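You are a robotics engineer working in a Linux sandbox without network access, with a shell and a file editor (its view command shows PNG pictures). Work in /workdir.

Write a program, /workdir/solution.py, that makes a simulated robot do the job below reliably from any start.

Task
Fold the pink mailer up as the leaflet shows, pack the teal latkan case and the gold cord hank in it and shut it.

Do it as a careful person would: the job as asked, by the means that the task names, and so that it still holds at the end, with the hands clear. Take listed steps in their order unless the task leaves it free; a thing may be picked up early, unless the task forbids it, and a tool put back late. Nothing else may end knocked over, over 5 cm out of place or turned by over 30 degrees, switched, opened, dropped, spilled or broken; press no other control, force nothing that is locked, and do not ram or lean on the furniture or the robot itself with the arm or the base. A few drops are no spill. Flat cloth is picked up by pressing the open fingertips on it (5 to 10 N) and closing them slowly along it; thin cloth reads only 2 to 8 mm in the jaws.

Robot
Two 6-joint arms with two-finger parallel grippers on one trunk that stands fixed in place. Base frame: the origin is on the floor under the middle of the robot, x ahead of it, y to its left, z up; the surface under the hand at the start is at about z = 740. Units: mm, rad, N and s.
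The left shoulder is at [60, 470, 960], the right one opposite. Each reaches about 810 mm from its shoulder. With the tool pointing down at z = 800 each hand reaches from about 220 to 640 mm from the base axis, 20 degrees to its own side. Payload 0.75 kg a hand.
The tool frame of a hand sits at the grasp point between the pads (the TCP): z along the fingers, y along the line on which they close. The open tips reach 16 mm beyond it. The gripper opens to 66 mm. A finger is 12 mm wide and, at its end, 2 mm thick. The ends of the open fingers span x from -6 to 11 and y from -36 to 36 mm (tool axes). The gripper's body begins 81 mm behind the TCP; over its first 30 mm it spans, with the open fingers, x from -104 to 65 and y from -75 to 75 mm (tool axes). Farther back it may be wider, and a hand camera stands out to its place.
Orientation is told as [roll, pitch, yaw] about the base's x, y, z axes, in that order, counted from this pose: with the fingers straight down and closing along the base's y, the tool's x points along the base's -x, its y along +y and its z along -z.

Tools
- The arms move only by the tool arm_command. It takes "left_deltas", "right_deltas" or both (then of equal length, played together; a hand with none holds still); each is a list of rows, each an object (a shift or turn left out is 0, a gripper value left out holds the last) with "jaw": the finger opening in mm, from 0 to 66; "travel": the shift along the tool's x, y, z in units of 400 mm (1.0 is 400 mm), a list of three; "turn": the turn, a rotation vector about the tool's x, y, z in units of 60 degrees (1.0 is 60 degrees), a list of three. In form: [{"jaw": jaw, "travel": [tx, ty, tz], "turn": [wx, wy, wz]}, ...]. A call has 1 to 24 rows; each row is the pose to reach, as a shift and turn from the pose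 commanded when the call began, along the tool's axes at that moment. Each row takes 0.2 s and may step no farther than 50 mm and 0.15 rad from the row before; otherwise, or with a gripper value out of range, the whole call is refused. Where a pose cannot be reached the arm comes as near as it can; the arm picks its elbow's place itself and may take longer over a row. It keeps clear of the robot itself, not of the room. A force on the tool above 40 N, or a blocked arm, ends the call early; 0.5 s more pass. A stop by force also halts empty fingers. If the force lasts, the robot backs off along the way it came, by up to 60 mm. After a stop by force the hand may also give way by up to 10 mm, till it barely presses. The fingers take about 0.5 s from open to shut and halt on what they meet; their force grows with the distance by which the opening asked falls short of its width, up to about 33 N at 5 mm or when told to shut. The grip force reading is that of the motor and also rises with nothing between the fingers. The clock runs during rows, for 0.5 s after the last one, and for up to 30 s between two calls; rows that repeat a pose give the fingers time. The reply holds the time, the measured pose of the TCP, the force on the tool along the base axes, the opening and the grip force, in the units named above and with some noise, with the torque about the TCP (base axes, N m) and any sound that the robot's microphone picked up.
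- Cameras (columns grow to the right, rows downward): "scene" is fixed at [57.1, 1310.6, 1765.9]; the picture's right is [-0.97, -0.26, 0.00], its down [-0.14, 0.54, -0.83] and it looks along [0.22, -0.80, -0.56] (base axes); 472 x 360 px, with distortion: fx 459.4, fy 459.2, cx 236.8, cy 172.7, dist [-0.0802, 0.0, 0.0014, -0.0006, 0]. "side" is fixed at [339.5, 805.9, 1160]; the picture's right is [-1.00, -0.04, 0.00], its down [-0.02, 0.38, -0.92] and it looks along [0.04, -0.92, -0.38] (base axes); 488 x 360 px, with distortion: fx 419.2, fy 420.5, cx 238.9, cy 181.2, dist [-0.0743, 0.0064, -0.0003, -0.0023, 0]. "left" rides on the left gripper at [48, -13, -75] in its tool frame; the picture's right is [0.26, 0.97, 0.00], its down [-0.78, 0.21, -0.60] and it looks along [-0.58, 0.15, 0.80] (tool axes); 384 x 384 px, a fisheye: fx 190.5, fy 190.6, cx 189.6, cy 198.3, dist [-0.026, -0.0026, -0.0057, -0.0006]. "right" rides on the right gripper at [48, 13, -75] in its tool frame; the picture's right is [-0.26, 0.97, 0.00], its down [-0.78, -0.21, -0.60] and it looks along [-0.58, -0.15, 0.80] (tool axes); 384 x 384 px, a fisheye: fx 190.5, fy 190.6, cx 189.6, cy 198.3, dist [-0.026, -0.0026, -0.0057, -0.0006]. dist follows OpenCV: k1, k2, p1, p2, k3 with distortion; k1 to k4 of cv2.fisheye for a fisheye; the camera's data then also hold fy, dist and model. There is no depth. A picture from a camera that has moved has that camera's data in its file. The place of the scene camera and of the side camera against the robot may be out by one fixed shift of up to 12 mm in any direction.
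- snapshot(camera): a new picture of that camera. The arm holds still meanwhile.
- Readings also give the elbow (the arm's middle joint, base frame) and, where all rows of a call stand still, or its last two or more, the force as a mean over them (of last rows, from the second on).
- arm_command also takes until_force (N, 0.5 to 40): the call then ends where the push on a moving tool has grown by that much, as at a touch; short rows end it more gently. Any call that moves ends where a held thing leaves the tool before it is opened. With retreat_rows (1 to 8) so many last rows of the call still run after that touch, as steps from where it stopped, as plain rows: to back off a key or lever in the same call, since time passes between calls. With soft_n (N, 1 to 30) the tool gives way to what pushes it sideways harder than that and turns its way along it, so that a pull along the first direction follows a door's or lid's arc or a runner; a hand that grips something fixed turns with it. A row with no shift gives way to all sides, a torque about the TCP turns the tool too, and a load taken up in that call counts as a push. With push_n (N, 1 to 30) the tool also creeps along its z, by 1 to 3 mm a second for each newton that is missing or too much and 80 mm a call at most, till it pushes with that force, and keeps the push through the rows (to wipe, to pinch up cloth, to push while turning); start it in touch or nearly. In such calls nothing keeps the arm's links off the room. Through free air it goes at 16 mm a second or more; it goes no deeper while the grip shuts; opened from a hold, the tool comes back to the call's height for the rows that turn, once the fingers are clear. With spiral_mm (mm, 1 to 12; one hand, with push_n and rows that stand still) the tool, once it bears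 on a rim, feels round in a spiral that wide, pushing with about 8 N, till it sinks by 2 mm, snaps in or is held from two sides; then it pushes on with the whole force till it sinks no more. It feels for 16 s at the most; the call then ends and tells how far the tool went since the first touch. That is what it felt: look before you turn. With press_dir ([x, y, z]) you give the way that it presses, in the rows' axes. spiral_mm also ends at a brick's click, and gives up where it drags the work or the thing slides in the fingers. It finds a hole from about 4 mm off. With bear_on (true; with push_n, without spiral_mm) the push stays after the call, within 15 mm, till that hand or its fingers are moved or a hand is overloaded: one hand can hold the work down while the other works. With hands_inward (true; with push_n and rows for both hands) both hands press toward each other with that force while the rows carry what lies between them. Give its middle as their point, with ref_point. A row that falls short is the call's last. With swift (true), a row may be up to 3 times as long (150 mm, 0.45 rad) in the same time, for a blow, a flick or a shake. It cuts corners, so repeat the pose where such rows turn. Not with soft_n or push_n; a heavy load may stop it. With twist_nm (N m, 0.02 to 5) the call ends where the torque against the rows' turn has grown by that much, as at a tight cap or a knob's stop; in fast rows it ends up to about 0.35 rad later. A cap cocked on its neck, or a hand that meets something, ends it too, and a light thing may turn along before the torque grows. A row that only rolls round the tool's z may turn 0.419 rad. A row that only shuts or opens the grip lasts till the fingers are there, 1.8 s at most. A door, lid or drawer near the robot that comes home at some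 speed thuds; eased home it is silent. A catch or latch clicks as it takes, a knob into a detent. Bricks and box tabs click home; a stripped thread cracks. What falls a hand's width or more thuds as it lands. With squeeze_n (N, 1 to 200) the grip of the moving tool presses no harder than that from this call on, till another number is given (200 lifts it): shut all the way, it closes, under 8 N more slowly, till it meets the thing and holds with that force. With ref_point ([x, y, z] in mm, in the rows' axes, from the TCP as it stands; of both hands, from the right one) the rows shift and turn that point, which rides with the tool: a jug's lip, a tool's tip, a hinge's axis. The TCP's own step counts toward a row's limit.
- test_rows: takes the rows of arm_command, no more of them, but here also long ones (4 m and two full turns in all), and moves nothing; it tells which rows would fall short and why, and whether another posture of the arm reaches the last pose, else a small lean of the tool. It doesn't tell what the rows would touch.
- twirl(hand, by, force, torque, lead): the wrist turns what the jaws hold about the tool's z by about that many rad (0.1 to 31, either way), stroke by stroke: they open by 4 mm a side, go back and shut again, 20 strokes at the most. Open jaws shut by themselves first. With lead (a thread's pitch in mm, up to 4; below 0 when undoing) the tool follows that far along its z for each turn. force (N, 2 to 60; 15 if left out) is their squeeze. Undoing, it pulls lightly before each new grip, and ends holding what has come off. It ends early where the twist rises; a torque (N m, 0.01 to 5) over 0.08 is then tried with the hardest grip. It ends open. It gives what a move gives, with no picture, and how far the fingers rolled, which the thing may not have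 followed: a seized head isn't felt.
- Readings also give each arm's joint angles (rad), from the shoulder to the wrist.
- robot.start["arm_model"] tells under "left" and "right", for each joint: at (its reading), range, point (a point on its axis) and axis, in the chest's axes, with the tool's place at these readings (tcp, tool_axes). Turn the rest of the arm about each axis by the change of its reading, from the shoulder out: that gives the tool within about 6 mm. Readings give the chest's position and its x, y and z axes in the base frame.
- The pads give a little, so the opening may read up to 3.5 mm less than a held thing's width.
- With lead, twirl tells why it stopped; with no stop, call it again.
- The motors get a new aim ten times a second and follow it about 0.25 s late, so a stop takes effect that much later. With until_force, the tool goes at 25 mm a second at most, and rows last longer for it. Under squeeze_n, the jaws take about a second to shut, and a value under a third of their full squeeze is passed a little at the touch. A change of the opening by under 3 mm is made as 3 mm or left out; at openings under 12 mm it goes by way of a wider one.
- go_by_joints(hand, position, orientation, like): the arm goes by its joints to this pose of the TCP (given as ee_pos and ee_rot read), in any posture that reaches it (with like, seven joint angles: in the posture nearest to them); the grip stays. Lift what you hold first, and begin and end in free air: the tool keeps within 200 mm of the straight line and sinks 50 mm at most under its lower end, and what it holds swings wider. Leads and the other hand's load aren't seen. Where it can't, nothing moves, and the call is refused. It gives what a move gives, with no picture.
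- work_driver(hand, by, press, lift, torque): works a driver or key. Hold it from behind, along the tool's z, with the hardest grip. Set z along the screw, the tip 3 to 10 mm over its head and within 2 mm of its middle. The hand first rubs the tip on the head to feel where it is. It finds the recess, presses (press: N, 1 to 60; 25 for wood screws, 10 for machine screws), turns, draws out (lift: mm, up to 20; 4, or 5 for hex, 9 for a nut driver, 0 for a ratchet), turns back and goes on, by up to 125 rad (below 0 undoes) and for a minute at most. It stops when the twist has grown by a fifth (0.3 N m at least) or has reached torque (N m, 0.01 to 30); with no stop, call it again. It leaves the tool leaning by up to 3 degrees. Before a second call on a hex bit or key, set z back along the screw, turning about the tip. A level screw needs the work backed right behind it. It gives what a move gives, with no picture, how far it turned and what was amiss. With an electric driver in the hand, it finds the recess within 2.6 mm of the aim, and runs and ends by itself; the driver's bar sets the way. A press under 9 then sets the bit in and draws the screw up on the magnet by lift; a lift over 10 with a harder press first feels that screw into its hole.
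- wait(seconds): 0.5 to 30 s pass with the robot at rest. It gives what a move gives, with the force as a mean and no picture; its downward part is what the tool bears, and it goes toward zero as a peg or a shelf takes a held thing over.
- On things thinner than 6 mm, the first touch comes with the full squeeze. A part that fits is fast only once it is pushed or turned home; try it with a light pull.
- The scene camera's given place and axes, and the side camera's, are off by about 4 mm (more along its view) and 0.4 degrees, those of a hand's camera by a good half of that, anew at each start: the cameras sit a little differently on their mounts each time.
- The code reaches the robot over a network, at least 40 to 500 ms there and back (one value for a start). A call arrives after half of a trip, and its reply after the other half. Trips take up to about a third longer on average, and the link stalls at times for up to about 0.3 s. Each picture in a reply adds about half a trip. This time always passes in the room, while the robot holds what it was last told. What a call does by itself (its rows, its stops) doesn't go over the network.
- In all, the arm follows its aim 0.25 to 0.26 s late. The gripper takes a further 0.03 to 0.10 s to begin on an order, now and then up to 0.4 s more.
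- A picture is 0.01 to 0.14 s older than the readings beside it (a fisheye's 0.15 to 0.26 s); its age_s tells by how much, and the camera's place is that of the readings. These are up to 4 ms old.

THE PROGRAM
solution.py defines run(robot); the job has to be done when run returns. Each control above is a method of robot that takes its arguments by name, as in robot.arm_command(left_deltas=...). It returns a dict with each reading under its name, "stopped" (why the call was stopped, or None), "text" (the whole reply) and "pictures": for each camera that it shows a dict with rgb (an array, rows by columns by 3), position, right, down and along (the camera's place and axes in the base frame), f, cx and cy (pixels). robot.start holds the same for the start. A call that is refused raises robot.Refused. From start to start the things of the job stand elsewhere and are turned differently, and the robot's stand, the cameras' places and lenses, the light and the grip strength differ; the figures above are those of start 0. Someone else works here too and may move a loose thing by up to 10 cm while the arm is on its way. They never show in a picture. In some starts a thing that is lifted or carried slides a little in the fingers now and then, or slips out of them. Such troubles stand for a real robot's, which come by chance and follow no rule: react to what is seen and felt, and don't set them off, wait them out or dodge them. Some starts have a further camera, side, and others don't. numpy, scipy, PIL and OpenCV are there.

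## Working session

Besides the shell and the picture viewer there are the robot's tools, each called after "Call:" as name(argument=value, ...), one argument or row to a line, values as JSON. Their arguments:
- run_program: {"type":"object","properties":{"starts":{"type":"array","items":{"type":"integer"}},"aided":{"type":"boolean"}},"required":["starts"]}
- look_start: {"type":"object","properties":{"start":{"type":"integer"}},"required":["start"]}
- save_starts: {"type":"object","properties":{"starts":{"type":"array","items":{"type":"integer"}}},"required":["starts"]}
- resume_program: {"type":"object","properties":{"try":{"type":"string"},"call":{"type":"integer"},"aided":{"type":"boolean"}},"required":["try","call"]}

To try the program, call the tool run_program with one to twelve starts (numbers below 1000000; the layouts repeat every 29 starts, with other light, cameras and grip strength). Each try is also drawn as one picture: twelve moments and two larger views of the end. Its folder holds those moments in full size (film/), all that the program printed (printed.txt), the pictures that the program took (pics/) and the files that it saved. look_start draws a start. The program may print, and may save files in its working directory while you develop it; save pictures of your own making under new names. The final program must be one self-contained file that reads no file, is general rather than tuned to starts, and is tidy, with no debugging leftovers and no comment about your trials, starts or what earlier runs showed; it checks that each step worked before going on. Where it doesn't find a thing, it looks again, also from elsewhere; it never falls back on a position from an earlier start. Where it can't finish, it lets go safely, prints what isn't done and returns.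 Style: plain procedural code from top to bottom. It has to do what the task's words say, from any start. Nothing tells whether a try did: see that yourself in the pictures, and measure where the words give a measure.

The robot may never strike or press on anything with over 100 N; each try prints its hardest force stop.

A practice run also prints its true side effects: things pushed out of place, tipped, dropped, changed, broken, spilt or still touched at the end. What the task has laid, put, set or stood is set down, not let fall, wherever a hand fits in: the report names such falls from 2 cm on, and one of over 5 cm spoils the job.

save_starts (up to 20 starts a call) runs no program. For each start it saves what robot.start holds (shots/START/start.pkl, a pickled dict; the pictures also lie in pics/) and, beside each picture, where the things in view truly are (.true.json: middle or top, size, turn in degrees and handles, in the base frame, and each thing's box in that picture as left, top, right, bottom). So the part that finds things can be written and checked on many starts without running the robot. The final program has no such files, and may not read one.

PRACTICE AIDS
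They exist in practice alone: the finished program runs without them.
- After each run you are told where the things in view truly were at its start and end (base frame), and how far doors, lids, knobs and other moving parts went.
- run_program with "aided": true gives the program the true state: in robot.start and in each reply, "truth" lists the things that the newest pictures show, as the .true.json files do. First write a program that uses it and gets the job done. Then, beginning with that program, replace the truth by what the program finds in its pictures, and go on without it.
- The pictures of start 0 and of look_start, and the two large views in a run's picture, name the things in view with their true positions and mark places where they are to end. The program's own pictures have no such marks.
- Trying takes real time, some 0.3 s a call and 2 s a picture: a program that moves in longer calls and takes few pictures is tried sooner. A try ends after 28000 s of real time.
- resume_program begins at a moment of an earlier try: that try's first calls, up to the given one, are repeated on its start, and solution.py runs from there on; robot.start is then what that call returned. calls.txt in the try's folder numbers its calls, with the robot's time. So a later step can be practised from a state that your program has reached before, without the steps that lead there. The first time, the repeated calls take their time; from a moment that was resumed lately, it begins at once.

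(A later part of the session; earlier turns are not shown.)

Call:
run_program(
  starts=[0,1,5,16,20,21,22,23,24,25,26,27],
  aided=true,
)

```text
start 0: the program ran to its end; ended at 1208 s after 556 calls; force stops 0; side effects: none; picture: runs/100_start0/film.png
truly, at the start (base frame, mm): pink mailer middle [335.0, -50.0, 741.0], turned -106.0 degrees; teal latkan case middle [398.0, 295.0, 749.0], turned -76.0 degrees; pink mailer inside top [339.0, -51.0, 743.0], turned -106.0 degrees; gold cord hank middle [413.0, -335.0, 748.0], turned -154.0 degrees; pink mailer right outer wall middle [300.0, -170.0, 741.0], turned to -0.0 degrees (shut 90.0, open 0.0); pink mailer right wall top middle [290.0, -203.0, 741.0], turned to 0.0 degrees (shut 90.0, open 0.0); pink mailer left front ear middle [285.0, 85.0, 741.0], turned to -0.0 degrees (shut 90.0, open 0.0); pink mailer right inner wall middle [281.0, -236.0, 741.0], turned to 0.0 degrees (shut 90.0, open 0.0); pink mailer right back ear middle [386.0, -185.0, 741.0], turned to 0.0 degrees (shut 90.0, open 0.0); pink mailer right front ear middle [220.0, -136.0, 741.0], turned to -0.0 degrees (shut 90.0, open 0.0); pink mailer left outer wall middle [371.0, 70.0, 741.0], turned to -0.0 degrees (shut 90.0, open 0.0); pink mailer front wall middle [251.0, -25.0, 741.0], turned to 0.0 degrees (shut 90.0, open 0.0); pink mailer left wall top middle [380.0, 103.0, 741.0], turned to 0.0 degrees (shut 90.0, open 0.0); pink mailer left inner wall middle [390.0, 136.0, 741.0], turned to 0.0 degrees (shut 90.0, open 0.0); pink mailer back wall middle [420.0, -75.0, 741.0], turned to -0.0 degrees (shut 90.0, open 0.0); pink mailer right lid wing middle [474.0, -200.0, 741.0], turned to 0.0 degrees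 (shut 90.0, open 0.0)
truly, at the end (base frame, mm): pink mailer middle [358.0, -1.0, 741.0], turned -92.0 degrees; teal latkan case middle [384.0, 3.0, 752.0], turned 180.0 degrees; pink mailer inside top [362.0, -1.0, 743.0], turned -92.0 degrees; gold cord hank middle [379.0, -7.0, 769.0], turned -2.0 degrees; pink mailer left wall top middle [362.0, 89.0, 804.0], turned to 91.4 degrees (shut 90.0, open 0.0); pink mailer left outer wall middle [362.0, 92.0, 773.0], turned to 89.6 degrees (shut 90.0, open 0.0); pink mailer left lid wing middle [363.0, 81.0, 779.0], turned to 90.3 degrees (shut 90.0, open 0.0); pink mailer left back ear middle [393.0, 88.0, 771.0], turned to 89.6 degrees (shut 90.0, open 0.0); pink mailer left inner wall middle [362.0, 86.0, 773.0], turned to 88.8 degrees (shut 90.0, open 0.0); pink mailer left front ear middle [330.0, 90.0, 772.0], turned to 89.5 degrees (shut 90.0, open 0.0); pink mailer right wall top middle [354.0, -91.0, 805.0], turned to 90.0 degrees (shut 90.0, open 0.0); pink mailer right lid wing middle [356.0, -82.0, 779.0], turned to 92.9 degrees (shut 90.0, open 0.0); pink mailer right outer wall middle [354.0, -94.0, 773.0], turned to 89.6 degrees (shut 90.0, open 0.0); pink mailer right inner wall middle [355.0, -87.0, 774.0], turned to 89.3 degrees (shut 90.0, open 0.0); pink mailer right front ear middle [323.0, -90.0, 772.0], turned to 89.5 degrees (shut 90.0, open 0.0); pink mailer right back ear middle [385.0, -92.0, 771.0], turned to 89.6 degrees (shut 90.0, open 0.0)
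truly, parts that move: pink mailer right outer wall turns from 90 (shut) to 0 (open) degrees: -0 at the start, -0 to 90.4 on the way, 89.6 at the end; pink mailer right wall top turns from 90 (shut) to 0 (open) degrees: 0 at the start, -0.6 to 123.8 on the way, 90 at the end; pink mailer left front ear turns from 90 (shut) to 0 (open) degrees: -0 at the start, -32.1 to 148.8 on the way, 89.5 at the end; pink mailer right inner wall turns from 90 (shut) to 0 (open) degrees: 0 at the start, -8.1 to 108.4 on the way, 89.3 at the end; pink mailer right back ear turns from 90 (shut) to 0 (open) degrees: 0 at the start, 0 to 172 on the way, 89.6 at the end; pink mailer right front ear turns from 90 (shut) to 0 (open) degrees: -0 at the start, -32.1 to 147.2 on the way, 89.5 at the end; pink mailer left outer wall turns from 90 (shut) to 0 (open) degrees: -0 at the start, -0 to 90.4 on the way, 89.6 at the end; pink mailer front wall turns from 90 (shut) to 0 (open) degrees: 0 at the start, 0 to 148 on the way, 89.4 at the end
DONE 556 2 1710

start 1: the program ran to its end; ended at 1301 s after 512 calls; force stops 0; side effects: none; picture: runs/100_start1/film.png
truly, at the start (base frame, mm): pink mailer middle [261.0, 30.0, 741.0], turned -114.0 degrees; teal latkan case middle [414.0, 368.0, 749.0], turned 99.0 degrees; pink mailer inside top [265.0, 28.0, 743.0], turned -114.0 degrees; gold cord hank middle [330.0, -253.0, 748.0], turned -67.0 degrees; pink mailer left outer wall middle [313.0, 144.0, 741.0], turned to -0.0 degrees (shut 90.0, open 0.0); pink mailer left wall top middle [327.0, 176.0, 741.0], turned to 0.0 degrees (shut 90.0, open 0.0); pink mailer left inner wall middle [341.0, 207.0, 741.0], turned to 0.0 degrees (shut 90.0, open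 0.0); pink mailer left back ear middle [387.0, 99.0, 741.0], turned to 0.0 degrees (shut 90.0, open 0.0); pink mailer left front ear middle [229.0, 170.0, 741.0], turned to -0.0 degrees (shut 90.0, open 0.0); pink mailer right back ear middle [293.0, -111.0, 741.0], turned to 0.0 degrees (shut 90.0, open 0.0); pink mailer back wall middle [342.0, -6.0, 741.0], turned to -0.0 degrees (shut 90.0, open 0.0); pink mailer right outer wall middle [210.0, -84.0, 741.0], turned to -0.0 degrees (shut 90.0, open 0.0); pink mailer right wall top middle [196.0, -116.0, 741.0], turned to 0.0 degrees (shut 90.0, open 0.0); pink mailer right lid wing middle [377.0, -138.0, 741.0], turned to 0.0 degrees (shut 90.0, open 0.0); pink mailer lid middle [420.0, -42.0, 741.0], turned to -0.0 degrees (shut 90.0, open 0.0); pink mailer right inner wall middle [182.0, -147.0, 741.0], turned to 0.0 degrees (shut 90.0, open 0.0)
truly, at the end (base frame, mm): pink mailer middle [368.0, 2.0, 741.0], turned -88.0 degrees; teal latkan case middle [394.0, 8.0, 752.0], turned 3.0 degrees; pink mailer inside top [372.0, 2.0, 743.0], turned -88.0 degrees; gold cord hank middle [388.0, 2.0, 769.0], turned 2.0 degrees; pink mailer left wall top middle [365.0, 92.0, 805.0], turned to 88.6 degrees (shut 90.0, open 0.0); pink mailer left outer wall middle [365.0, 96.0, 773.0], turned to 89.6 degrees (shut 90.0, open 0.0); pink mailer left lid wing middle [366.0, 85.0, 780.0], turned to 88.1 degrees (shut 90.0, open 0.0); pink mailer left back ear middle [396.0, 93.0, 771.0], turned to 89.5 degrees (shut 90.0, open 0.0); pink mailer left inner wall middle [365.0, 89.0, 774.0], turned to 91.7 degrees (shut 90.0, open 0.0); pink mailer left front ear middle [333.0, 91.0, 772.0], turned to 89.5 degrees (shut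 90.0, open 0.0); pink mailer right wall top middle [370.0, -88.0, 805.0], turned to 82.5 degrees (shut 90.0, open 0.0); pink mailer right lid wing middle [370.0, -79.0, 780.0], turned to 90.8 degrees (shut 90.0, open 0.0); pink mailer right outer wall middle [370.0, -91.0, 773.0], turned to 89.6 degrees (shut 90.0, open 0.0); pink mailer right inner wall middle [370.0, -84.0, 774.0], turned to 96.8 degrees (shut 90.0, open 0.0); pink mailer lid middle [368.0, 2.0, 803.0], turned to 90.2 degrees (shut 90.0, open 0.0); pink mailer right front ear middle [338.0, -89.0, 772.0], turned to 89.5 degrees (shut 90.0, open 0.0)
truly, parts that move: pink mailer left outer wall turns from 90 (shut) to 0 (open) degrees: -0 at the start, -0 to 90.5 on the way, 89.6 at the end; pink mailer left wall top turns from 90 (shut) to 0 (open) degrees: 0 at the start, -0.2 to 127.5 on the way, 88.6 at the end; pink mailer left inner wall turns from 90 (shut) to 0 (open) degrees: 0 at the start, -9.4 to 110.6 on the way, 91.7 at the end; pink mailer left back ear turns from 90 (shut) to 0 (open) degrees: 0 at the start, 0 to 172 on the way, 89.5 at the end; pink mailer left front ear turns from 90 (shut) to 0 (open) degrees: -0 at the start, -3.6 to 147.8 on the way, 89.5 at the end; pink mailer right back ear turns from 90 (shut) to 0 (open) degrees: 0 at the start, 0 to 172 on the way, 89.5 at the end; pink mailer back wall turns from 90 (shut) to 0 (open) degrees: -0 at the start, -0 to 91.2 on the way, 91.2 at the end; pink mailer right outer wall turns from 90 (shut) to 0 (open) degrees: -0 at the start, -0.6 to 90.4 on the way, 89.6 at the end
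DONE 512 2 1811

start 5: the program ran to its end; ended at 1125 s after 501 calls; force stops 0; side effects: none; picture: runs/100_start5/film.png
truly, at the start (base frame, mm): pink mailer middle [389.0, -73.0, 741.0], turned -121.0 degrees; teal latkan case middle [433.0, 301.0, 749.0], turned -83.0 degrees; pink mailer inside top [393.0, -75.0, 743.0], turned -121.0 degrees; gold cord hank middle [448.0, -388.0, 748.0], turned 42.0 degrees; pink mailer right lid wing middle [485.0, -254.0, 741.0], turned to 0.0 degrees (shut 90.0, open 0.0); pink mailer right back ear middle [404.0, -216.0, 741.0], turned to 0.0 degrees (shut 90.0, open 0.0); pink mailer left front ear middle [374.0, 70.0, 741.0], turned to -0.0 degrees (shut 90.0, open 0.0); pink mailer front wall middle [314.0, -28.0, 741.0], turned to 0.0 degrees (shut 90.0, open 0.0); pink mailer left outer wall middle [454.0, 34.0, 741.0], turned to -0.0 degrees (shut 90.0, open 0.0); pink mailer tuck flap middle [610.0, -206.0, 741.0], turned to -0.0 degrees (shut 90.0, open 0.0); pink mailer lid middle [539.0, -163.0, 741.0], turned to -0.0 degrees (shut 90.0, open 0.0); pink mailer left wall top middle [472.0, 64.0, 741.0], turned to 0.0 degrees (shut 90.0, open 0.0); pink mailer left inner wall middle [489.0, 93.0, 741.0], turned to 0.0 degrees (shut 90.0, open 0.0); pink mailer right inner wall middle [289.0, -240.0, 741.0], turned to 0.0 degrees (shut 90.0, open 0.0); pink mailer right wall top middle [307.0, -210.0, 741.0], turned to 0.0 degrees (shut 90.0, open 0.0); pink mailer right outer wall middle [325.0, -180.0, 741.0], turned to -0.0 degrees (shut 90.0, open 0.0)
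truly, at the end (base frame, mm): pink mailer middle [360.0, 1.0, 741.0], turned -95.0 degrees; teal latkan case middle [381.0, 1.0, 752.0], turned 176.0 degrees; pink mailer inside top [364.0, 1.0, 743.0], turned -95.0 degrees; gold cord hank middle [376.0, -5.0, 769.0], turned 177.0 degrees; pink mailer left wall top middle [368.0, 91.0, 805.0], turned to 86.7 degrees (shut 90.0, open 0.0); pink mailer left outer wall middle [369.0, 95.0, 773.0], turned to 89.6 degrees (shut 90.0, open 0.0); pink mailer left lid wing middle [369.0, 84.0, 779.0], turned to 88.7 degrees (shut 90.0, open 0.0); pink mailer left inner wall middle [368.0, 88.0, 774.0], turned to 93.0 degrees (shut 90.0, open 0.0); pink mailer left back ear middle [399.0, 88.0, 771.0], turned to 89.5 degrees (shut 90.0, open 0.0); pink mailer left front ear middle [337.0, 94.0, 772.0], turned to 89.5 degrees (shut 90.0, open 0.0); pink mailer right wall top middle [352.0, -88.0, 805.0], turned to 88.2 degrees (shut 90.0, open 0.0); pink mailer right lid wing middle [354.0, -79.0, 779.0], turned to 93.6 degrees (shut 90.0, open 0.0); pink mailer right outer wall middle [351.0, -92.0, 773.0], turned to 89.6 degrees (shut 90.0, open 0.0); pink mailer right inner wall middle [352.0, -85.0, 774.0], turned to 91.2 degrees (shut 90.0, open 0.0); pink mailer right front ear middle [320.0, -85.0, 772.0], turned to 89.5 degrees (shut 90.0, open 0.0); pink mailer right back ear middle [383.0, -91.0, 771.0], turned to 89.5 degrees (shut 90.0, open 0.0)
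truly, parts that move: pink mailer right lid wing turns from 90 (shut) to 0 (open) degrees: 0 at the start, 0 to 156.5 on the way, 93.6 at the end; pink mailer right back ear turns from 90 (shut) to 0 (open) degrees: 0 at the start, 0 to 172 on the way, 89.5 at the end; pink mailer left front ear turns from 90 (shut) to 0 (open) degrees: -0 at the start, -14.6 to 150.3 on the way, 89.5 at the end; pink mailer front wall turns from 90 (shut) to 0 (open) degrees: 0 at the start, 0 to 141.9 on the way, 89.2 at the end; pink mailer left outer wall turns from 90 (shut) to 0 (open) degrees: -0 at the start, -0 to 90.4 on the way, 89.6 at the end; pink mailer tuck flap turns from 90 (shut) to 0 (open) degrees: -0 at the start, -0.8 to 121.9 on the way, 88.4 at the end; pink mailer lid turns from 90 (shut) to 0 (open) degrees: -0 at the start, -5 to 91.3 on the way, 91.2 at the end; pink mailer left wall top turns from 90 (shut) to 0 (open) degrees: 0 at the start, -1.2 to 136.7 on the way, 86.7 at the end
DONE 501 2 1623

start 16: the program ran to its end; ended at 1109 s after 535 calls; force stops 0; side effects: none; picture: runs/100_start16/film.png
truly, at the start (base frame, mm): pink mailer middle [287.0, -75.0, 741.0], turned -99.0 degrees; teal latkan case middle [354.0, 254.0, 749.0], turned -2.0 degrees; pink mailer inside top [291.0, -76.0, 743.0], turned -99.0 degrees; gold cord hank middle [412.0, -373.0, 748.0], turned -107.0 degrees; pink mailer left wall top middle [311.0, 83.0, 741.0], turned to 0.0 degrees (shut 90.0, open 0.0); pink mailer left outer wall middle [306.0, 48.0, 741.0], turned to -0.0 degrees (shut 90.0, open 0.0); pink mailer left inner wall middle [316.0, 117.0, 741.0], turned to 0.0 degrees (shut 90.0, open 0.0); pink mailer left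 back ear middle [390.0, 25.0, 741.0], turned to 0.0 degrees (shut 90.0, open 0.0); pink mailer right lid wing middle [444.0, -206.0, 741.0], turned to 0.0 degrees (shut 90.0, open 0.0); pink mailer left front ear middle [219.0, 51.0, 741.0], turned to -0.0 degrees (shut 90.0, open 0.0); pink mailer right back ear middle [356.0, -202.0, 741.0], turned to 0.0 degrees (shut 90.0, open 0.0); pink mailer left lid wing middle [476.0, 3.0, 741.0], turned to 0.0 degrees (shut 90.0, open 0.0); pink mailer back wall middle [374.0, -89.0, 741.0], turned to -0.0 degrees (shut 90.0, open 0.0); pink mailer right inner wall middle [258.0, -267.0, 741.0], turned to 0.0 degrees (shut 90.0, open 0.0); pink mailer right wall top middle [263.0, -233.0, 741.0], turned to 0.0 degrees (shut 90.0, open 0.0); pink mailer front wall middle [201.0, -62.0, 741.0], turned to 0.0 degrees (shut 90.0, open 0.0)
truly, at the end (base frame, mm): pink mailer middle [368.0, 0.0, 741.0], turned -88.0 degrees; teal latkan case middle [391.0, 2.0, 752.0], turned 2.0 degrees; pink mailer inside top [372.0, 0.0, 743.0], turned -88.0 degrees; gold cord hank middle [386.0, -2.0, 769.0], turned 1.0 degrees; pink mailer left wall top middle [365.0, 90.0, 804.0], turned to 91.4 degrees (shut 90.0, open 0.0); pink mailer left outer wall middle [365.0, 94.0, 773.0], turned to 89.6 degrees (shut 90.0, open 0.0); pink mailer left lid wing middle [366.0, 82.0, 779.0], turned to 90.3 degrees (shut 90.0, open 0.0); pink mailer left back ear middle [396.0, 91.0, 771.0], turned to 89.5 degrees (shut 90.0, open 0.0); pink mailer left inner wall middle [365.0, 87.0, 773.0], turned to 88.9 degrees (shut 90.0, open 0.0); pink mailer left front ear middle [333.0, 89.0, 772.0], turned to 89.5 degrees (shut 90.0, open 0.0); pink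 mailer right wall top middle [371.0, -90.0, 805.0], turned to 87.9 degrees (shut 90.0, open 0.0); pink mailer right lid wing middle [371.0, -81.0, 779.0], turned to 92.2 degrees (shut 90.0, open 0.0); pink mailer right outer wall middle [371.0, -93.0, 773.0], turned to 89.6 degrees (shut 90.0, open 0.0); pink mailer right inner wall middle [371.0, -86.0, 774.0], turned to 91.4 degrees (shut 90.0, open 0.0); pink mailer right front ear middle [339.0, -91.0, 772.0], turned to 89.5 degrees (shut 90.0, open 0.0); pink mailer lid middle [368.0, 0.0, 802.0], turned to 91.2 degrees (shut 90.0, open 0.0)
truly, parts that move: pink mailer left wall top turns from 90 (shut) to 0 (open) degrees: 0 at the start, -1 to 129.7 on the way, 91.4 at the end; pink mailer left outer wall turns from 90 (shut) to 0 (open) degrees: -0 at the start, -0 to 90.4 on the way, 89.6 at the end; pink mailer left inner wall turns from 90 (shut) to 0 (open) degrees: 0 at the start, -10.3 to 110.7 on the way, 88.9 at the end; pink mailer left back ear turns from 90 (shut) to 0 (open) degrees: 0 at the start, 0 to 172 on the way, 89.5 at the end; pink mailer right lid wing turns from 90 (shut) to 0 (open) degrees: 0 at the start, 0 to 154.4 on the way, 92.2 at the end; pink mailer left front ear turns from 90 (shut) to 0 (open) degrees: -0 at the start, -18.1 to 147.3 on the way, 89.5 at the end; pink mailer right back ear turns from 90 (shut) to 0 (open) degrees: 0 at the start, 0 to 172 on the way, 89.5 at the end; pink mailer left lid wing turns from 90 (shut) to 0 (open) degrees: 0 at the start, -1.5 to 155.6 on the way, 90.3 at the end
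DONE 535 2 1609

start 20: the program ran to its end; ended at 1133 s after 550 calls; force stops 1, the hardest at 52 N; side effects: none; picture: runs/100_start20/film.png
truly, at the start (base frame, mm): pink mailer middle [306.0, 85.0, 741.0], turned -76.0 degrees; teal latkan case middle [422.0, 377.0, 749.0], turned -52.0 degrees; pink mailer inside top [310.0, 86.0, 743.0], turned -76.0 degrees; gold cord hank middle [324.0, -224.0, 748.0], turned 1.0 degrees; pink mailer right inner wall middle [353.0, -103.0, 741.0], turned to 0.0 degrees (shut 90.0, open 0.0); pink mailer right wall top middle [345.0, -70.0, 741.0], turned to 0.0 degrees (shut 90.0, open 0.0); pink mailer right outer wall middle [337.0, -36.0, 741.0], turned to -0.0 degrees (shut 90.0, open 0.0); pink mailer right front ear middle [250.0, -48.0, 741.0], turned to -0.0 degrees (shut 90.0, open 0.0); pink mailer right back ear middle [418.0, -5.0, 741.0], turned to 0.0 degrees (shut 90.0, open 0.0); pink mailer right lid wing middle [501.0, 25.0, 741.0], turned to 0.0 degrees (shut 90.0, open 0.0); pink mailer front wall middle [221.0, 64.0, 741.0], turned to 0.0 degrees (shut 90.0, open 0.0); pink mailer left back ear middle [362.0, 218.0, 741.0], turned to 0.0 degrees (shut 90.0, open 0.0); pink mailer back wall middle [392.0, 106.0, 741.0], turned to -0.0 degrees (shut 90.0, open 0.0); pink mailer left outer wall middle [276.0, 206.0, 741.0], turned to -0.0 degrees (shut 90.0, open 0.0); pink mailer left wall top middle [267.0, 240.0, 741.0], turned to 0.0 degrees (shut 90.0, open 0.0); pink mailer left inner wall middle [259.0, 273.0, 741.0], turned to 0.0 degrees (shut 90.0, open 0.0)
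truly, at the end (base frame, mm): pink mailer middle [375.0, 5.0, 741.0], turned -88.0 degrees; teal latkan case middle [401.0, 11.0, 752.0], turned -175.0 degrees; pink mailer inside top [379.0, 5.0, 743.0], turned -88.0 degrees; gold cord hank middle [396.0, 5.0, 769.0], turned 2.0 degrees; pink mailer left wall top middle [371.0, 95.0, 805.0], turned to 87.7 degrees (shut 90.0, open 0.0); pink mailer left outer wall middle [371.0, 98.0, 773.0], turned to 89.6 degrees (shut 90.0, open 0.0); pink mailer left lid wing middle [373.0, 88.0, 779.0], turned to 88.4 degrees (shut 90.0, open 0.0); pink mailer left inner wall middle [372.0, 92.0, 774.0], turned to 92.6 degrees (shut 90.0, open 0.0); pink mailer left back ear middle [402.0, 96.0, 771.0], turned to 89.5 degrees (shut 90.0, open 0.0); pink mailer left front ear middle [340.0, 94.0, 772.0], turned to 89.5 degrees (shut 90.0, open 0.0); pink mailer right wall top middle [379.0, -85.0, 805.0], turned to 86.7 degrees (shut 90.0, open 0.0); pink mailer right lid wing middle [380.0, -75.0, 779.0], turned to 93.6 degrees (shut 90.0, open 0.0); pink mailer right outer wall middle [379.0, -88.0, 773.0], turned to 89.6 degrees (shut 90.0, open 0.0); pink mailer right inner wall middle [379.0, -81.0, 774.0], turned to 92.7 degrees (shut 90.0, open 0.0); pink mailer right front ear middle [347.0, -86.0, 772.0], turned to 89.5 degrees (shut 90.0, open 0.0); pink mailer right back ear middle [410.0, -84.0, 771.0], turned to 89.5 degrees (shut 90.0, open 0.0)
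truly, parts that move: pink mailer right inner wall turns from 90 (shut) to 0 (open) degrees: 0 at the start, -8.7 to 110.6 on the way, 92.7 at the end; pink mailer right wall top turns from 90 (shut) to 0 (open) degrees: 0 at the start, -1.6 to 127.4 on the way, 86.7 at the end; pink mailer right outer wall turns from 90 (shut) to 0 (open) degrees: -0 at the start, -0 to 90.4 on the way, 89.6 at the end; pink mailer right front ear turns from 90 (shut) to 0 (open) degrees: -0 at the start, -8.7 to 147.1 on the way, 89.5 at the end; pink mailer right back ear turns from 90 (shut) to 0 (open) degrees: 0 at the start, 0 to 172 on the way, 89.5 at the end; pink mailer right lid wing turns from 90 (shut) to 0 (open) degrees: 0 at the start, -0.2 to 156.6 on the way, 93.6 at the end; pink mailer front wall turns from 90 (shut) to 0 (open) degrees: 0 at the start, 0 to 139.1 on the way, 89.2 at the end; pink mailer left back ear turns from 90 (shut) to 0 (open) degrees: 0 at the start, 0 to 172 on the way, 89.5 at the end
DONE 550 2 1639

start 21: the program ran to its end; ended at 1124 s after 527 calls; force stops 0; side effects: none; picture: runs/100_start21/film.png
truly, at the start (base frame, mm): pink mailer middle [292.0, -138.0, 741.0], turned -67.0 degrees; teal latkan case middle [387.0, 219.0, 749.0], turned 153.0 degrees; pink mailer inside top [296.0, -137.0, 743.0], turned -67.0 degrees; gold cord hank middle [421.0, -425.0, 748.0], turned -1.0 degrees; pink mailer left back ear middle [327.0, 1.0, 741.0], turned to 0.0 degrees (shut 90.0, open 0.0); pink mailer left outer wall middle [243.0, -23.0, 741.0], turned to -0.0 degrees (shut 90.0, open 0.0); pink mailer left wall top middle [230.0, 9.0, 741.0], turned to 0.0 degrees (shut 90.0, open 0.0);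 pink mailer left inner wall middle [216.0, 40.0, 741.0], turned to 0.0 degrees (shut 90.0, open 0.0); pink mailer back wall middle [373.0, -104.0, 741.0], turned to -0.0 degrees (shut 90.0, open 0.0); pink mailer left lid wing middle [412.0, 27.0, 741.0], turned to 0.0 degrees (shut 90.0, open 0.0); pink mailer left front ear middle [167.0, -66.0, 741.0], turned to -0.0 degrees (shut 90.0, open 0.0); pink mailer right inner wall middle [368.0, -317.0, 741.0], turned to 0.0 degrees (shut 90.0, open 0.0); pink mailer right wall top middle [354.0, -286.0, 741.0], turned to 0.0 degrees (shut 90.0, open 0.0); pink mailer lid middle [453.0, -71.0, 741.0], turned to -0.0 degrees (shut 90.0, open 0.0); pink mailer front wall middle [211.0, -173.0, 741.0], turned to 0.0 degrees (shut 90.0, open 0.0); pink mailer right outer wall middle [341.0, -254.0, 741.0], turned to -0.0 degrees (shut 90.0, open 0.0)
truly, at the end (base frame, mm): pink mailer middle [363.0, -3.0, 741.0], turned -89.0 degrees; teal latkan case middle [389.0, -4.0, 752.0], turned 2.0 degrees; pink mailer inside top [367.0, -3.0, 743.0], turned -89.0 degrees; gold cord hank middle [383.0, -8.0, 769.0], turned 1.0 degrees; pink mailer left wall top middle [362.0, 87.0, 804.0], turned to 92.6 degrees (shut 90.0, open 0.0); pink mailer left outer wall middle [362.0, 90.0, 773.0], turned to 89.6 degrees (shut 90.0, open 0.0); pink mailer left lid wing middle [363.0, 79.0, 779.0], turned to 88.0 degrees (shut 90.0, open 0.0); pink mailer left back ear middle [393.0, 87.0, 771.0], turned to 89.5 degrees (shut 90.0, open 0.0); pink mailer left inner wall middle [362.0, 83.0, 773.0], turned to 87.7 degrees (shut 90.0, open 0.0); pink mailer left front ear middle [330.0, 86.0, 772.0], turned to 89.5 degrees (shut 90.0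, open 0.0); pink mailer right wall top middle [365.0, -94.0, 805.0], turned to 89.0 degrees (shut 90.0, open 0.0); pink mailer right lid wing middle [365.0, -84.0, 779.0], turned to 92.9 degrees (shut 90.0, open 0.0); pink mailer right outer wall middle [365.0, -97.0, 773.0], turned to 89.6 degrees (shut 90.0, open 0.0); pink mailer right inner wall middle [365.0, -90.0, 774.0], turned to 90.4 degrees (shut 90.0, open 0.0); pink mailer right front ear middle [333.0, -94.0, 772.0], turned to 89.5 degrees (shut 90.0, open 0.0); pink mailer right back ear middle [396.0, -93.0, 771.0], turned to 89.5 degrees (shut 90.0, open 0.0)
truly, parts that move: pink mailer left back ear turns from 90 (shut) to 0 (open) degrees: 0 at the start, 0 to 172 on the way, 89.5 at the end; pink mailer left outer wall turns from 90 (shut) to 0 (open) degrees: -0 at the start, -0 to 90.4 on the way, 89.6 at the end; pink mailer left wall top turns from 90 (shut) to 0 (open) degrees: 0 at the start, 0 to 126.4 on the way, 92.6 at the end; pink mailer left inner wall turns from 90 (shut) to 0 (open) degrees: 0 at the start, -9.1 to 110.1 on the way, 87.7 at the end; pink mailer back wall turns from 90 (shut) to 0 (open) degrees: -0 at the start, -0 to 91.2 on the way, 91.2 at the end; pink mailer left lid wing turns from 90 (shut) to 0 (open) degrees: 0 at the start, -1.5 to 155.3 on the way, 88 at the end; pink mailer left front ear turns from 90 (shut) to 0 (open) degrees: -0 at the start, -18.1 to 149.8 on the way, 89.5 at the end; pink mailer right inner wall turns from 90 (shut) to 0 (open) degrees: 0 at the start, 0 to 108.4 on the way, 90.4 at the end
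DONE 527 2 1652

start 22: the program ran to its end; ended at 1360 s after 588 calls; force stops 1, the hardest at 43 N; side effects: none; picture: runs/100_start22/film.png
truly, at the start (base frame, mm): pink mailer middle [297.0, 32.0, 741.0], turned -96.0 degrees; teal latkan case middle [380.0, 342.0, 749.0], turned -172.0 degrees; pink mailer inside top [301.0, 32.0, 743.0], turned -96.0 degrees; gold cord hank middle [357.0, -264.0, 748.0], turned -17.0 degrees; pink mailer right back ear middle [371.0, -91.0, 741.0], turned to 0.0 degrees (shut 90.0, open 0.0); pink mailer right outer wall middle [284.0, -92.0, 741.0], turned to -0.0 degrees (shut 90.0, open 0.0); pink mailer right wall top middle [281.0, -127.0, 741.0], turned to 0.0 degrees (shut 90.0, open 0.0); pink mailer right inner wall middle [277.0, -161.0, 741.0], turned to 0.0 degrees (shut 90.0, open 0.0); pink mailer right lid wing middle [460.0, -90.0, 741.0], turned to 0.0 degrees (shut 90.0, open 0.0); pink mailer back wall middle [384.0, 24.0, 741.0], turned to -0.0 degrees (shut 90.0, open 0.0); pink mailer right front ear middle [199.0, -73.0, 741.0], turned to -0.0 degrees (shut 90.0, open 0.0); pink mailer lid middle [470.0, 15.0, 741.0], turned to -0.0 degrees (shut 90.0, open 0.0); pink mailer front wall middle [209.0, 41.0, 741.0], turned to 0.0 degrees (shut 90.0, open 0.0); pink mailer left outer wall middle [309.0, 157.0, 741.0], turned to -0.0 degrees (shut 90.0, open 0.0); pink mailer left wall top middle [313.0, 191.0, 741.0], turned to 0.0 degrees (shut 90.0, open 0.0); pink mailer left inner wall middle [316.0, 226.0, 741.0], turned to 0.0 degrees (shut 90.0, open 0.0)
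truly, at the end (base frame, mm): pink mailer middle [375.0, 6.0, 741.0], turned -89.0 degrees; teal latkan case middle [398.0, 8.0, 752.0], turned -178.0 degrees; pink mailer inside top [379.0, 6.0, 743.0], turned -89.0 degrees; gold cord hank middle [391.0, 5.0, 769.0], turned 0.0 degrees; pink mailer left wall top middle [373.0, 96.0, 804.0], turned to 90.6 degrees (shut 90.0, open 0.0); pink mailer left outer wall middle [373.0, 99.0, 773.0], turned to 89.6 degrees (shut 90.0, open 0.0); pink mailer left lid wing middle [374.0, 88.0, 779.0], turned to 89.0 degrees (shut 90.0, open 0.0); pink mailer left back ear middle [404.0, 96.0, 771.0], turned to 89.5 degrees (shut 90.0, open 0.0); pink mailer left inner wall middle [373.0, 92.0, 773.0], turned to 89.6 degrees (shut 90.0, open 0.0); pink mailer left front ear middle [341.0, 95.0, 772.0], turned to 89.5 degrees (shut 90.0, open 0.0); pink mailer right wall top middle [377.0, -85.0, 804.0], turned to 91.2 degrees (shut 90.0, open 0.0); pink mailer right lid wing middle [378.0, -76.0, 779.0], turned to 90.8 degrees (shut 90.0, open 0.0); pink mailer right outer wall middle [377.0, -88.0, 773.0], turned to 89.6 degrees (shut 90.0, open 0.0); pink mailer right inner wall middle [377.0, -81.0, 773.0], turned to 88.2 degrees (shut 90.0, open 0.0); pink mailer lid middle [375.0, 6.0, 802.0], turned to 91.2 degrees (shut 90.0, open 0.0); pink mailer right front ear middle [345.0, -85.0, 772.0], turned to 89.5 degrees (shut 90.0, open 0.0)
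truly, parts that move: pink mailer right back ear turns from 90 (shut) to 0 (open) degrees: 0 at the start, 0 to 172 on the way, 89.5 at the end; pink mailer right outer wall turns from 90 (shut) to 0 (open) degrees: -0 at the start, -0 to 90.4 on the way, 89.6 at the end; pink mailer right wall top turns from 90 (shut) to 0 (open) degrees: 0 at the start, -1.9 to 124.2 on the way, 91.2 at the end; pink mailer right inner wall turns from 90 (shut) to 0 (open) degrees: 0 at the start, -4.6 to 107.4 on the way, 88.2 at the end; pink mailer right lid wing turns from 90 (shut) to 0 (open) degrees: 0 at the start, -0.6 to 152.1 on the way, 90.8 at the end; pink mailer back wall turns from 90 (shut) to 0 (open) degrees: -0 at the start, -0 to 91.1 on the way, 91.1 at the end; pink mailer right front ear turns from 90 (shut) to 0 (open) degrees: -0 at the start, -37 to 149.3 on the way, 89.5 at the end; pink mailer lid turns from 90 (shut) to 0 (open) degrees: -0 at the start, -4.6 to 91.3 on the way, 91.2 at the end
DONE 588 2 1903

start 23: the program ran to its end; ended at 1066 s after 510 calls; force stops 0; side effects: none; picture: runs/100_start23/film.png
truly, at the start (base frame, mm): pink mailer middle [366.0, 116.0, 741.0], turned -120.0 degrees; teal latkan case middle [484.0, 354.0, 749.0], turned -120.0 degrees; pink mailer inside top [370.0, 114.0, 743.0], turned -120.0 degrees; gold cord hank middle [424.0, -248.0, 748.0], turned 86.0 degrees; pink mailer right inner wall middle [268.0, -52.0, 741.0], turned to 0.0 degrees (shut 90.0, open 0.0); pink mailer right wall top middle [286.0, -22.0, 741.0], turned to -0.0 degrees (shut 90.0, open 0.0); pink mailer right outer wall middle [303.0, 8.0, 741.0], turned to -0.0 degrees (shut 90.0, open 0.0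); pink mailer right back ear middle [383.0, -27.0, 741.0], turned to 0.0 degrees (shut 90.0, open 0.0); pink mailer right front ear middle [234.0, 60.0, 741.0], turned to -0.0 degrees (shut 90.0, open 0.0); pink mailer left front ear middle [349.0, 259.0, 741.0], turned to -0.0 degrees (shut 90.0, open 0.0); pink mailer right lid wing middle [464.0, -63.0, 741.0], turned to 0.0 degrees (shut 90.0, open 0.0); pink mailer front wall middle [291.0, 160.0, 741.0], turned to 0.0 degrees (shut 90.0, open 0.0); pink mailer left outer wall middle [429.0, 224.0, 741.0], turned to -0.0 degrees (shut 90.0, open 0.0); pink mailer back wall middle [442.0, 72.0, 741.0], turned to -0.0 degrees (shut 90.0, open 0.0); pink mailer left wall top middle [447.0, 254.0, 741.0], turned to 0.0 degrees (shut 90.0, open 0.0); pink mailer left inner wall middle [464.0, 284.0, 741.0], turned to 0.0 degrees (shut 90.0, open 0.0)
truly, at the end (base frame, mm): pink mailer middle [368.0, 6.0, 741.0], turned -88.0 degrees; teal latkan case middle [392.0, 8.0, 752.0], turned -178.0 degrees; pink mailer inside top [372.0, 6.0, 743.0], turned -88.0 degrees; gold cord hank middle [389.0, 3.0, 769.0], turned -178.0 degrees; pink mailer left wall top middle [365.0, 96.0, 804.0], turned to 91.7 degrees (shut 90.0, open 0.0); pink mailer left outer wall middle [365.0, 99.0, 773.0], turned to 89.6 degrees (shut 90.0, open 0.0); pink mailer left lid wing middle [367.0, 86.0, 779.0], turned to 92.7 degrees (shut 90.0, open 0.0); pink mailer left back ear middle [396.0, 97.0, 771.0], turned to 89.5 degrees (shut 90.0, open 0.0); pink mailer left inner wall middle [366.0, 92.0, 773.0], turned to 88.6 degrees (shut 90.0, open 0.0); pink mailer left front ear middle [334.0, 95.0, 772.0], turned to 89.5 degrees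 (shut 90.0, open 0.0); pink mailer right wall top middle [371.0, -85.0, 804.0], turned to 93.3 degrees (shut 90.0, open 0.0); pink mailer right lid wing middle [371.0, -76.0, 779.0], turned to 92.1 degrees (shut 90.0, open 0.0); pink mailer right outer wall middle [371.0, -88.0, 773.0], turned to 89.6 degrees (shut 90.0, open 0.0); pink mailer right inner wall middle [371.0, -81.0, 773.0], turned to 86.0 degrees (shut 90.0, open 0.0); pink mailer right front ear middle [339.0, -85.0, 772.0], turned to 89.5 degrees (shut 90.0, open 0.0); pink mailer right back ear middle [402.0, -84.0, 771.0], turned to 89.5 degrees (shut 90.0, open 0.0)
truly, parts that move: pink mailer right inner wall turns from 90 (shut) to 0 (open) degrees: 0 at the start, -9.4 to 108.6 on the way, 86 at the end; pink mailer right wall top turns from 90 (shut) to 0 (open) degrees: -0 at the start, -0.7 to 128 on the way, 93.3 at the end; pink mailer right outer wall turns from 90 (shut) to 0 (open) degrees: -0 at the start, -0 to 90.4 on the way, 89.6 at the end; pink mailer right back ear turns from 90 (shut) to 0 (open) degrees: 0 at the start, 0 to 172 on the way, 89.5 at the end; pink mailer right front ear turns from 90 (shut) to 0 (open) degrees: -0 at the start, -10.3 to 149.8 on the way, 89.5 at the end; pink mailer left front ear turns from 90 (shut) to 0 (open) degrees: -0 at the start, -10.3 to 149.9 on the way, 89.5 at the end; pink mailer right lid wing turns from 90 (shut) to 0 (open) degrees: 0 at the start, 0 to 154.3 on the way, 92.1 at the end; pink mailer front wall turns from 90 (shut) to 0 (open) degrees: 0 at the start, 0 to 139.9 on the way, 89.2 at the end
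DONE 510 2 1588

start 24: the program ran to its end; ended at 1082 s after 526 calls; force stops 0; side effects: none; picture: runs/100_start24/film.png
truly, at the start (base frame, mm): pink mailer middle [275.0, 43.0, 741.0], turned -117.0 degrees; teal latkan case middle [350.0, 356.0, 749.0], turned -13.0 degrees; pink mailer inside top [279.0, 41.0, 743.0], turned -117.0 degrees; gold cord hank middle [350.0, -296.0, 748.0], turned -29.0 degrees; pink mailer right back ear middle [300.0, -99.0, 741.0], turned to 0.0 degrees (shut 90.0, open 0.0); pink mailer right lid wing middle [382.0, -130.0, 741.0], turned to 0.0 degrees (shut 90.0, open 0.0); pink mailer left inner wall middle [364.0, 216.0, 741.0], turned to 0.0 degrees (shut 90.0, open 0.0); pink mailer back wall middle [353.0, 3.0, 741.0], turned to -0.0 degrees (shut 90.0, open 0.0); pink mailer lid middle [430.0, -37.0, 741.0], turned to -0.0 degrees (shut 90.0, open 0.0); pink mailer left wall top middle [348.0, 185.0, 741.0], turned to 0.0 degrees (shut 90.0, open 0.0); pink mailer right outer wall middle [218.0, -68.0, 741.0], turned to -0.0 degrees (shut 90.0, open 0.0); pink mailer left outer wall middle [332.0, 154.0, 741.0], turned to -0.0 degrees (shut 90.0, open 0.0); pink mailer right wall top middle [202.0, -99.0, 741.0], turned to 0.0 degrees (shut 90.0, open 0.0); pink mailer tuck flap middle [504.0, -74.0, 741.0], turned to -0.0 degrees (shut 90.0, open 0.0); pink mailer right inner wall middle [186.0, -130.0, 741.0], turned to 0.0 degrees (shut 90.0, open 0.0); pink mailer left back ear middle [405.0, 106.0, 741.0], turned to 0.0 degrees (shut 90.0, open 0.0)
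truly, at the end (base frame, mm): pink mailer middle [362.0, 2.0, 741.0], turned -89.0 degrees; teal latkan case middle [389.0, 5.0, 752.0], turned 1.0 degrees; pink mailer inside top [366.0, 2.0, 743.0], turned -89.0 degrees; gold cord hank middle [378.0, 1.0, 769.0], turned 0.0 degrees; pink mailer left wall top middle [361.0, 92.0, 805.0], turned to 89.4 degrees (shut 90.0, open 0.0); pink mailer left outer wall middle [361.0, 96.0, 773.0], turned to 89.6 degrees (shut 90.0, open 0.0); pink mailer left lid wing middle [362.0, 84.0, 779.0], turned to 91.6 degrees (shut 90.0, open 0.0); pink mailer left back ear middle [392.0, 93.0, 771.0], turned to 89.5 degrees (shut 90.0, open 0.0); pink mailer left inner wall middle [361.0, 89.0, 774.0], turned to 90.8 degrees (shut 90.0, open 0.0); pink mailer left front ear middle [329.0, 92.0, 772.0], turned to 89.5 degrees (shut 90.0, open 0.0); pink mailer right wall top middle [364.0, -88.0, 805.0], turned to 88.1 degrees (shut 90.0, open 0.0); pink mailer right lid wing middle [365.0, -79.0, 779.0], turned to 90.8 degrees (shut 90.0, open 0.0); pink mailer right outer wall middle [364.0, -91.0, 773.0], turned to 89.6 degrees (shut 90.0, open 0.0); pink mailer right inner wall middle [364.0, -84.0, 774.0], turned to 91.2 degrees (shut 90.0, open 0.0); pink mailer right back ear middle [395.0, -87.0, 771.0], turned to 89.5 degrees (shut 90.0, open 0.0); pink mailer lid middle [363.0, 2.0, 802.0], turned to 91.2 degrees (shut 90.0, open 0.0)
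truly, parts that move: pink mailer right back ear turns from 90 (shut) to 0 (open) degrees: 0 at the start, 0 to 172 on the way, 89.5 at the end; pink mailer right lid wing turns from 90 (shut) to 0 (open) degrees: 0 at the start, 0 to 152.1 on the way, 90.8 at the end; pink mailer left inner wall turns from 90 (shut) to 0 (open) degrees: 0 at the start, -6.4 to 110.5 on the way, 90.8 at the end; pink mailer back wall turns from 90 (shut) to 0 (open) degrees: -0 at the start, -0 to 91.2 on the way, 91.2 at the end; pink mailer lid turns from 90 (shut) to 0 (open) degrees: -0 at the start, -5.2 to 91.2 on the way, 91.2 at the end; pink mailer left wall top turns from 90 (shut) to 0 (open) degrees: 0 at the start, -0.8 to 125.1 on the way, 89.4 at the end; pink mailer right outer wall turns from 90 (shut) to 0 (open) degrees: -0 at the start, -0 to 90.4 on the way, 89.6 at the end; pink mailer left outer wall turns from 90 (shut) to 0 (open) degrees: -0 at the start, -0 to 90.4 on the way, 89.6 at the end
DONE 526 2 1612

start 25: the program ran to its end; ended at 1176 s after 523 calls; force stops 0; side effects: none; picture: runs/100_start25/film.png
truly, at the start (base frame, mm): pink mailer middle [329.0, 100.0, 741.0], turned -87.0 degrees; teal latkan case middle [400.0, 363.0, 749.0], turned 73.0 degrees; pink mailer inside top [333.0, 100.0, 743.0], turned -87.0 degrees; gold cord hank middle [455.0, -232.0, 748.0], turned 2.0 degrees; pink mailer right wall top middle [338.0, -60.0, 741.0], turned to 0.0 degrees (shut 90.0, open 0.0); pink mailer right inner wall middle [339.0, -94.0, 741.0], turned to 0.0 degrees (shut 90.0, open 0.0); pink mailer right front ear middle [248.0, -20.0, 741.0], turned to -0.0 degrees (shut 90.0, open 0.0); pink mailer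 right outer wall middle [336.0, -25.0, 741.0], turned to -0.0 degrees (shut 90.0, open 0.0); pink mailer right back ear middle [422.0, -10.0, 741.0], turned to 0.0 degrees (shut 90.0, open 0.0); pink mailer left back ear middle [409.0, 219.0, 741.0], turned to 0.0 degrees (shut 90.0, open 0.0); pink mailer front wall middle [241.0, 95.0, 741.0], turned to 0.0 degrees (shut 90.0, open 0.0); pink mailer left lid wing middle [497.0, 215.0, 741.0], turned to 0.0 degrees (shut 90.0, open 0.0); pink mailer left wall top middle [320.0, 259.0, 741.0], turned to 0.0 degrees (shut 90.0, open 0.0); pink mailer left inner wall middle [318.0, 294.0, 741.0], turned to 0.0 degrees (shut 90.0, open 0.0); pink mailer left outer wall middle [322.0, 225.0, 741.0], turned to -0.0 degrees (shut 90.0, open 0.0); pink mailer back wall middle [417.0, 105.0, 741.0], turned to -0.0 degrees (shut 90.0, open 0.0)
truly, at the end (base frame, mm): pink mailer middle [365.0, 3.0, 741.0], turned -90.0 degrees; teal latkan case middle [387.0, 4.0, 752.0], turned 0.0 degrees; pink mailer inside top [369.0, 3.0, 743.0], turned -90.0 degrees; gold cord hank middle [385.0, 1.0, 769.0], turned -2.0 degrees; pink mailer left wall top middle [365.0, 93.0, 804.0], turned to 92.6 degrees (shut 90.0, open 0.0); pink mailer left outer wall middle [365.0, 96.0, 773.0], turned to 89.6 degrees (shut 90.0, open 0.0); pink mailer left lid wing middle [366.0, 85.0, 779.0], turned to 89.0 degrees (shut 90.0, open 0.0); pink mailer left back ear middle [396.0, 93.0, 771.0], turned to 89.5 degrees (shut 90.0, open 0.0); pink mailer left inner wall middle [365.0, 89.0, 773.0], turned to 87.6 degrees (shut 90.0, open 0.0); pink mailer left front ear middle [333.0, 93.0, 772.0], turned to 89.5 degrees (shut 90.0, open 0.0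); pink mailer right wall top middle [366.0, -88.0, 804.0], turned to 91.4 degrees (shut 90.0, open 0.0); pink mailer right lid wing middle [366.0, -78.0, 779.0], turned to 92.9 degrees (shut 90.0, open 0.0); pink mailer right outer wall middle [366.0, -91.0, 773.0], turned to 89.6 degrees (shut 90.0, open 0.0); pink mailer right inner wall middle [366.0, -84.0, 773.0], turned to 88.0 degrees (shut 90.0, open 0.0); pink mailer right front ear middle [334.0, -88.0, 772.0], turned to 89.5 degrees (shut 90.0, open 0.0); pink mailer right back ear middle [396.0, -87.0, 771.0], turned to 89.5 degrees (shut 90.0, open 0.0)
truly, parts that move: pink mailer right wall top turns from 90 (shut) to 0 (open) degrees: 0 at the start, -1.1 to 131 on the way, 91.4 at the end; pink mailer right inner wall turns from 90 (shut) to 0 (open) degrees: 0 at the start, -16.6 to 110.2 on the way, 88 at the end; pink mailer right front ear turns from 90 (shut) to 0 (open) degrees: -0 at the start, -26.4 to 148.1 on the way, 89.5 at the end; pink mailer right outer wall turns from 90 (shut) to 0 (open) degrees: -0 at the start, -0 to 90.4 on the way, 89.6 at the end; pink mailer right back ear turns from 90 (shut) to 0 (open) degrees: 0 at the start, 0 to 172 on the way, 89.5 at the end; pink mailer left back ear turns from 90 (shut) to 0 (open) degrees: 0 at the start, 0 to 172 on the way, 89.5 at the end; pink mailer front wall turns from 90 (shut) to 0 (open) degrees: 0 at the start, 0 to 145.9 on the way, 89.2 at the end; pink mailer left lid wing turns from 90 (shut) to 0 (open) degrees: 0 at the start, -1.5 to 152.2 on the way, 89 at the end
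DONE 523 2 1676

start 26: the program ran to its end; ended at 1114 s after 541 calls; force stops 0; side effects: none; picture: runs/100_start26/film.png
truly, at the start (base frame, mm): pink mailer middle [346.0, -18.0, 741.0], turned -59.0 degrees; teal latkan case middle [316.0, 301.0, 749.0], turned -123.0 degrees; pink mailer inside top [350.0, -16.0, 743.0], turned -59.0 degrees; gold cord hank middle [346.0, -336.0, 748.0], turned -45.0 degrees; pink mailer right wall top middle [430.0, -154.0, 741.0], turned to 0.0 degrees (shut 90.0, open 0.0); pink mailer right outer wall middle [412.0, -125.0, 741.0], turned to -0.0 degrees (shut 90.0, open 0.0); pink mailer right front ear middle [333.0, -161.0, 741.0], turned to -0.0 degrees (shut 90.0, open 0.0); pink mailer right inner wall middle [448.0, -184.0, 741.0], turned to 0.0 degrees (shut 90.0, open 0.0); pink mailer right back ear middle [480.0, -71.0, 741.0], turned to 0.0 degrees (shut 90.0, open 0.0); pink mailer front wall middle [272.0, -64.0, 741.0], turned to 0.0 degrees (shut 90.0, open 0.0); pink mailer back wall middle [422.0, 28.0, 741.0], turned to -0.0 degrees (shut 90.0, open 0.0); pink mailer right lid wing middle [551.0, -17.0, 741.0], turned to 0.0 degrees (shut 90.0, open 0.0); pink mailer left outer wall middle [281.0, 89.0, 741.0], turned to -0.0 degrees (shut 90.0, open 0.0); pink mailer left wall top middle [263.0, 118.0, 741.0], turned to 0.0 degrees (shut 90.0, open 0.0); pink mailer left inner wall middle [245.0, 148.0, 741.0], turned to 0.0 degrees (shut 90.0, open 0.0); pink mailer left front ear middle [213.0, 35.0, 741.0], turned to -0.0 degrees (shut 90.0, open 0.0)
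truly, at the end (base frame, mm): pink mailer middle [363.0, 1.0, 741.0], turned -89.0 degrees; teal latkan case middle [390.0, 3.0, 752.0], turned -180.0 degrees; pink mailer inside top [367.0, 1.0, 743.0], turned -89.0 degrees; gold cord hank middle [382.0, 2.0, 769.0], turned 0.0 degrees; pink mailer left wall top middle [361.0, 92.0, 805.0], turned to 86.2 degrees (shut 90.0, open 0.0); pink mailer left outer wall middle [361.0, 95.0, 773.0], turned to 89.6 degrees (shut 90.0, open 0.0); pink mailer left lid wing middle [362.0, 84.0, 779.0], turned to 89.1 degrees (shut 90.0, open 0.0); pink mailer left back ear middle [392.0, 92.0, 771.0], turned to 89.5 degrees (shut 90.0, open 0.0); pink mailer left inner wall middle [361.0, 88.0, 774.0], turned to 93.2 degrees (shut 90.0, open 0.0); pink mailer left front ear middle [329.0, 91.0, 772.0], turned to 89.5 degrees (shut 90.0, open 0.0); pink mailer right wall top middle [365.0, -89.0, 805.0], turned to 85.7 degrees (shut 90.0, open 0.0); pink mailer right lid wing middle [365.0, -79.0, 779.0], turned to 92.9 degrees (shut 90.0, open 0.0); pink mailer right outer wall middle [365.0, -92.0, 773.0], turned to 89.6 degrees (shut 90.0, open 0.0); pink mailer right inner wall middle [365.0, -85.0, 774.0], turned to 93.7 degrees (shut 90.0, open 0.0); pink mailer right front ear middle [333.0, -89.0, 772.0], turned to 89.5 degrees (shut 90.0, open 0.0); pink mailer right back ear middle [396.0, -88.0, 771.0], turned to 89.5 degrees (shut 90.0, open 0.0)
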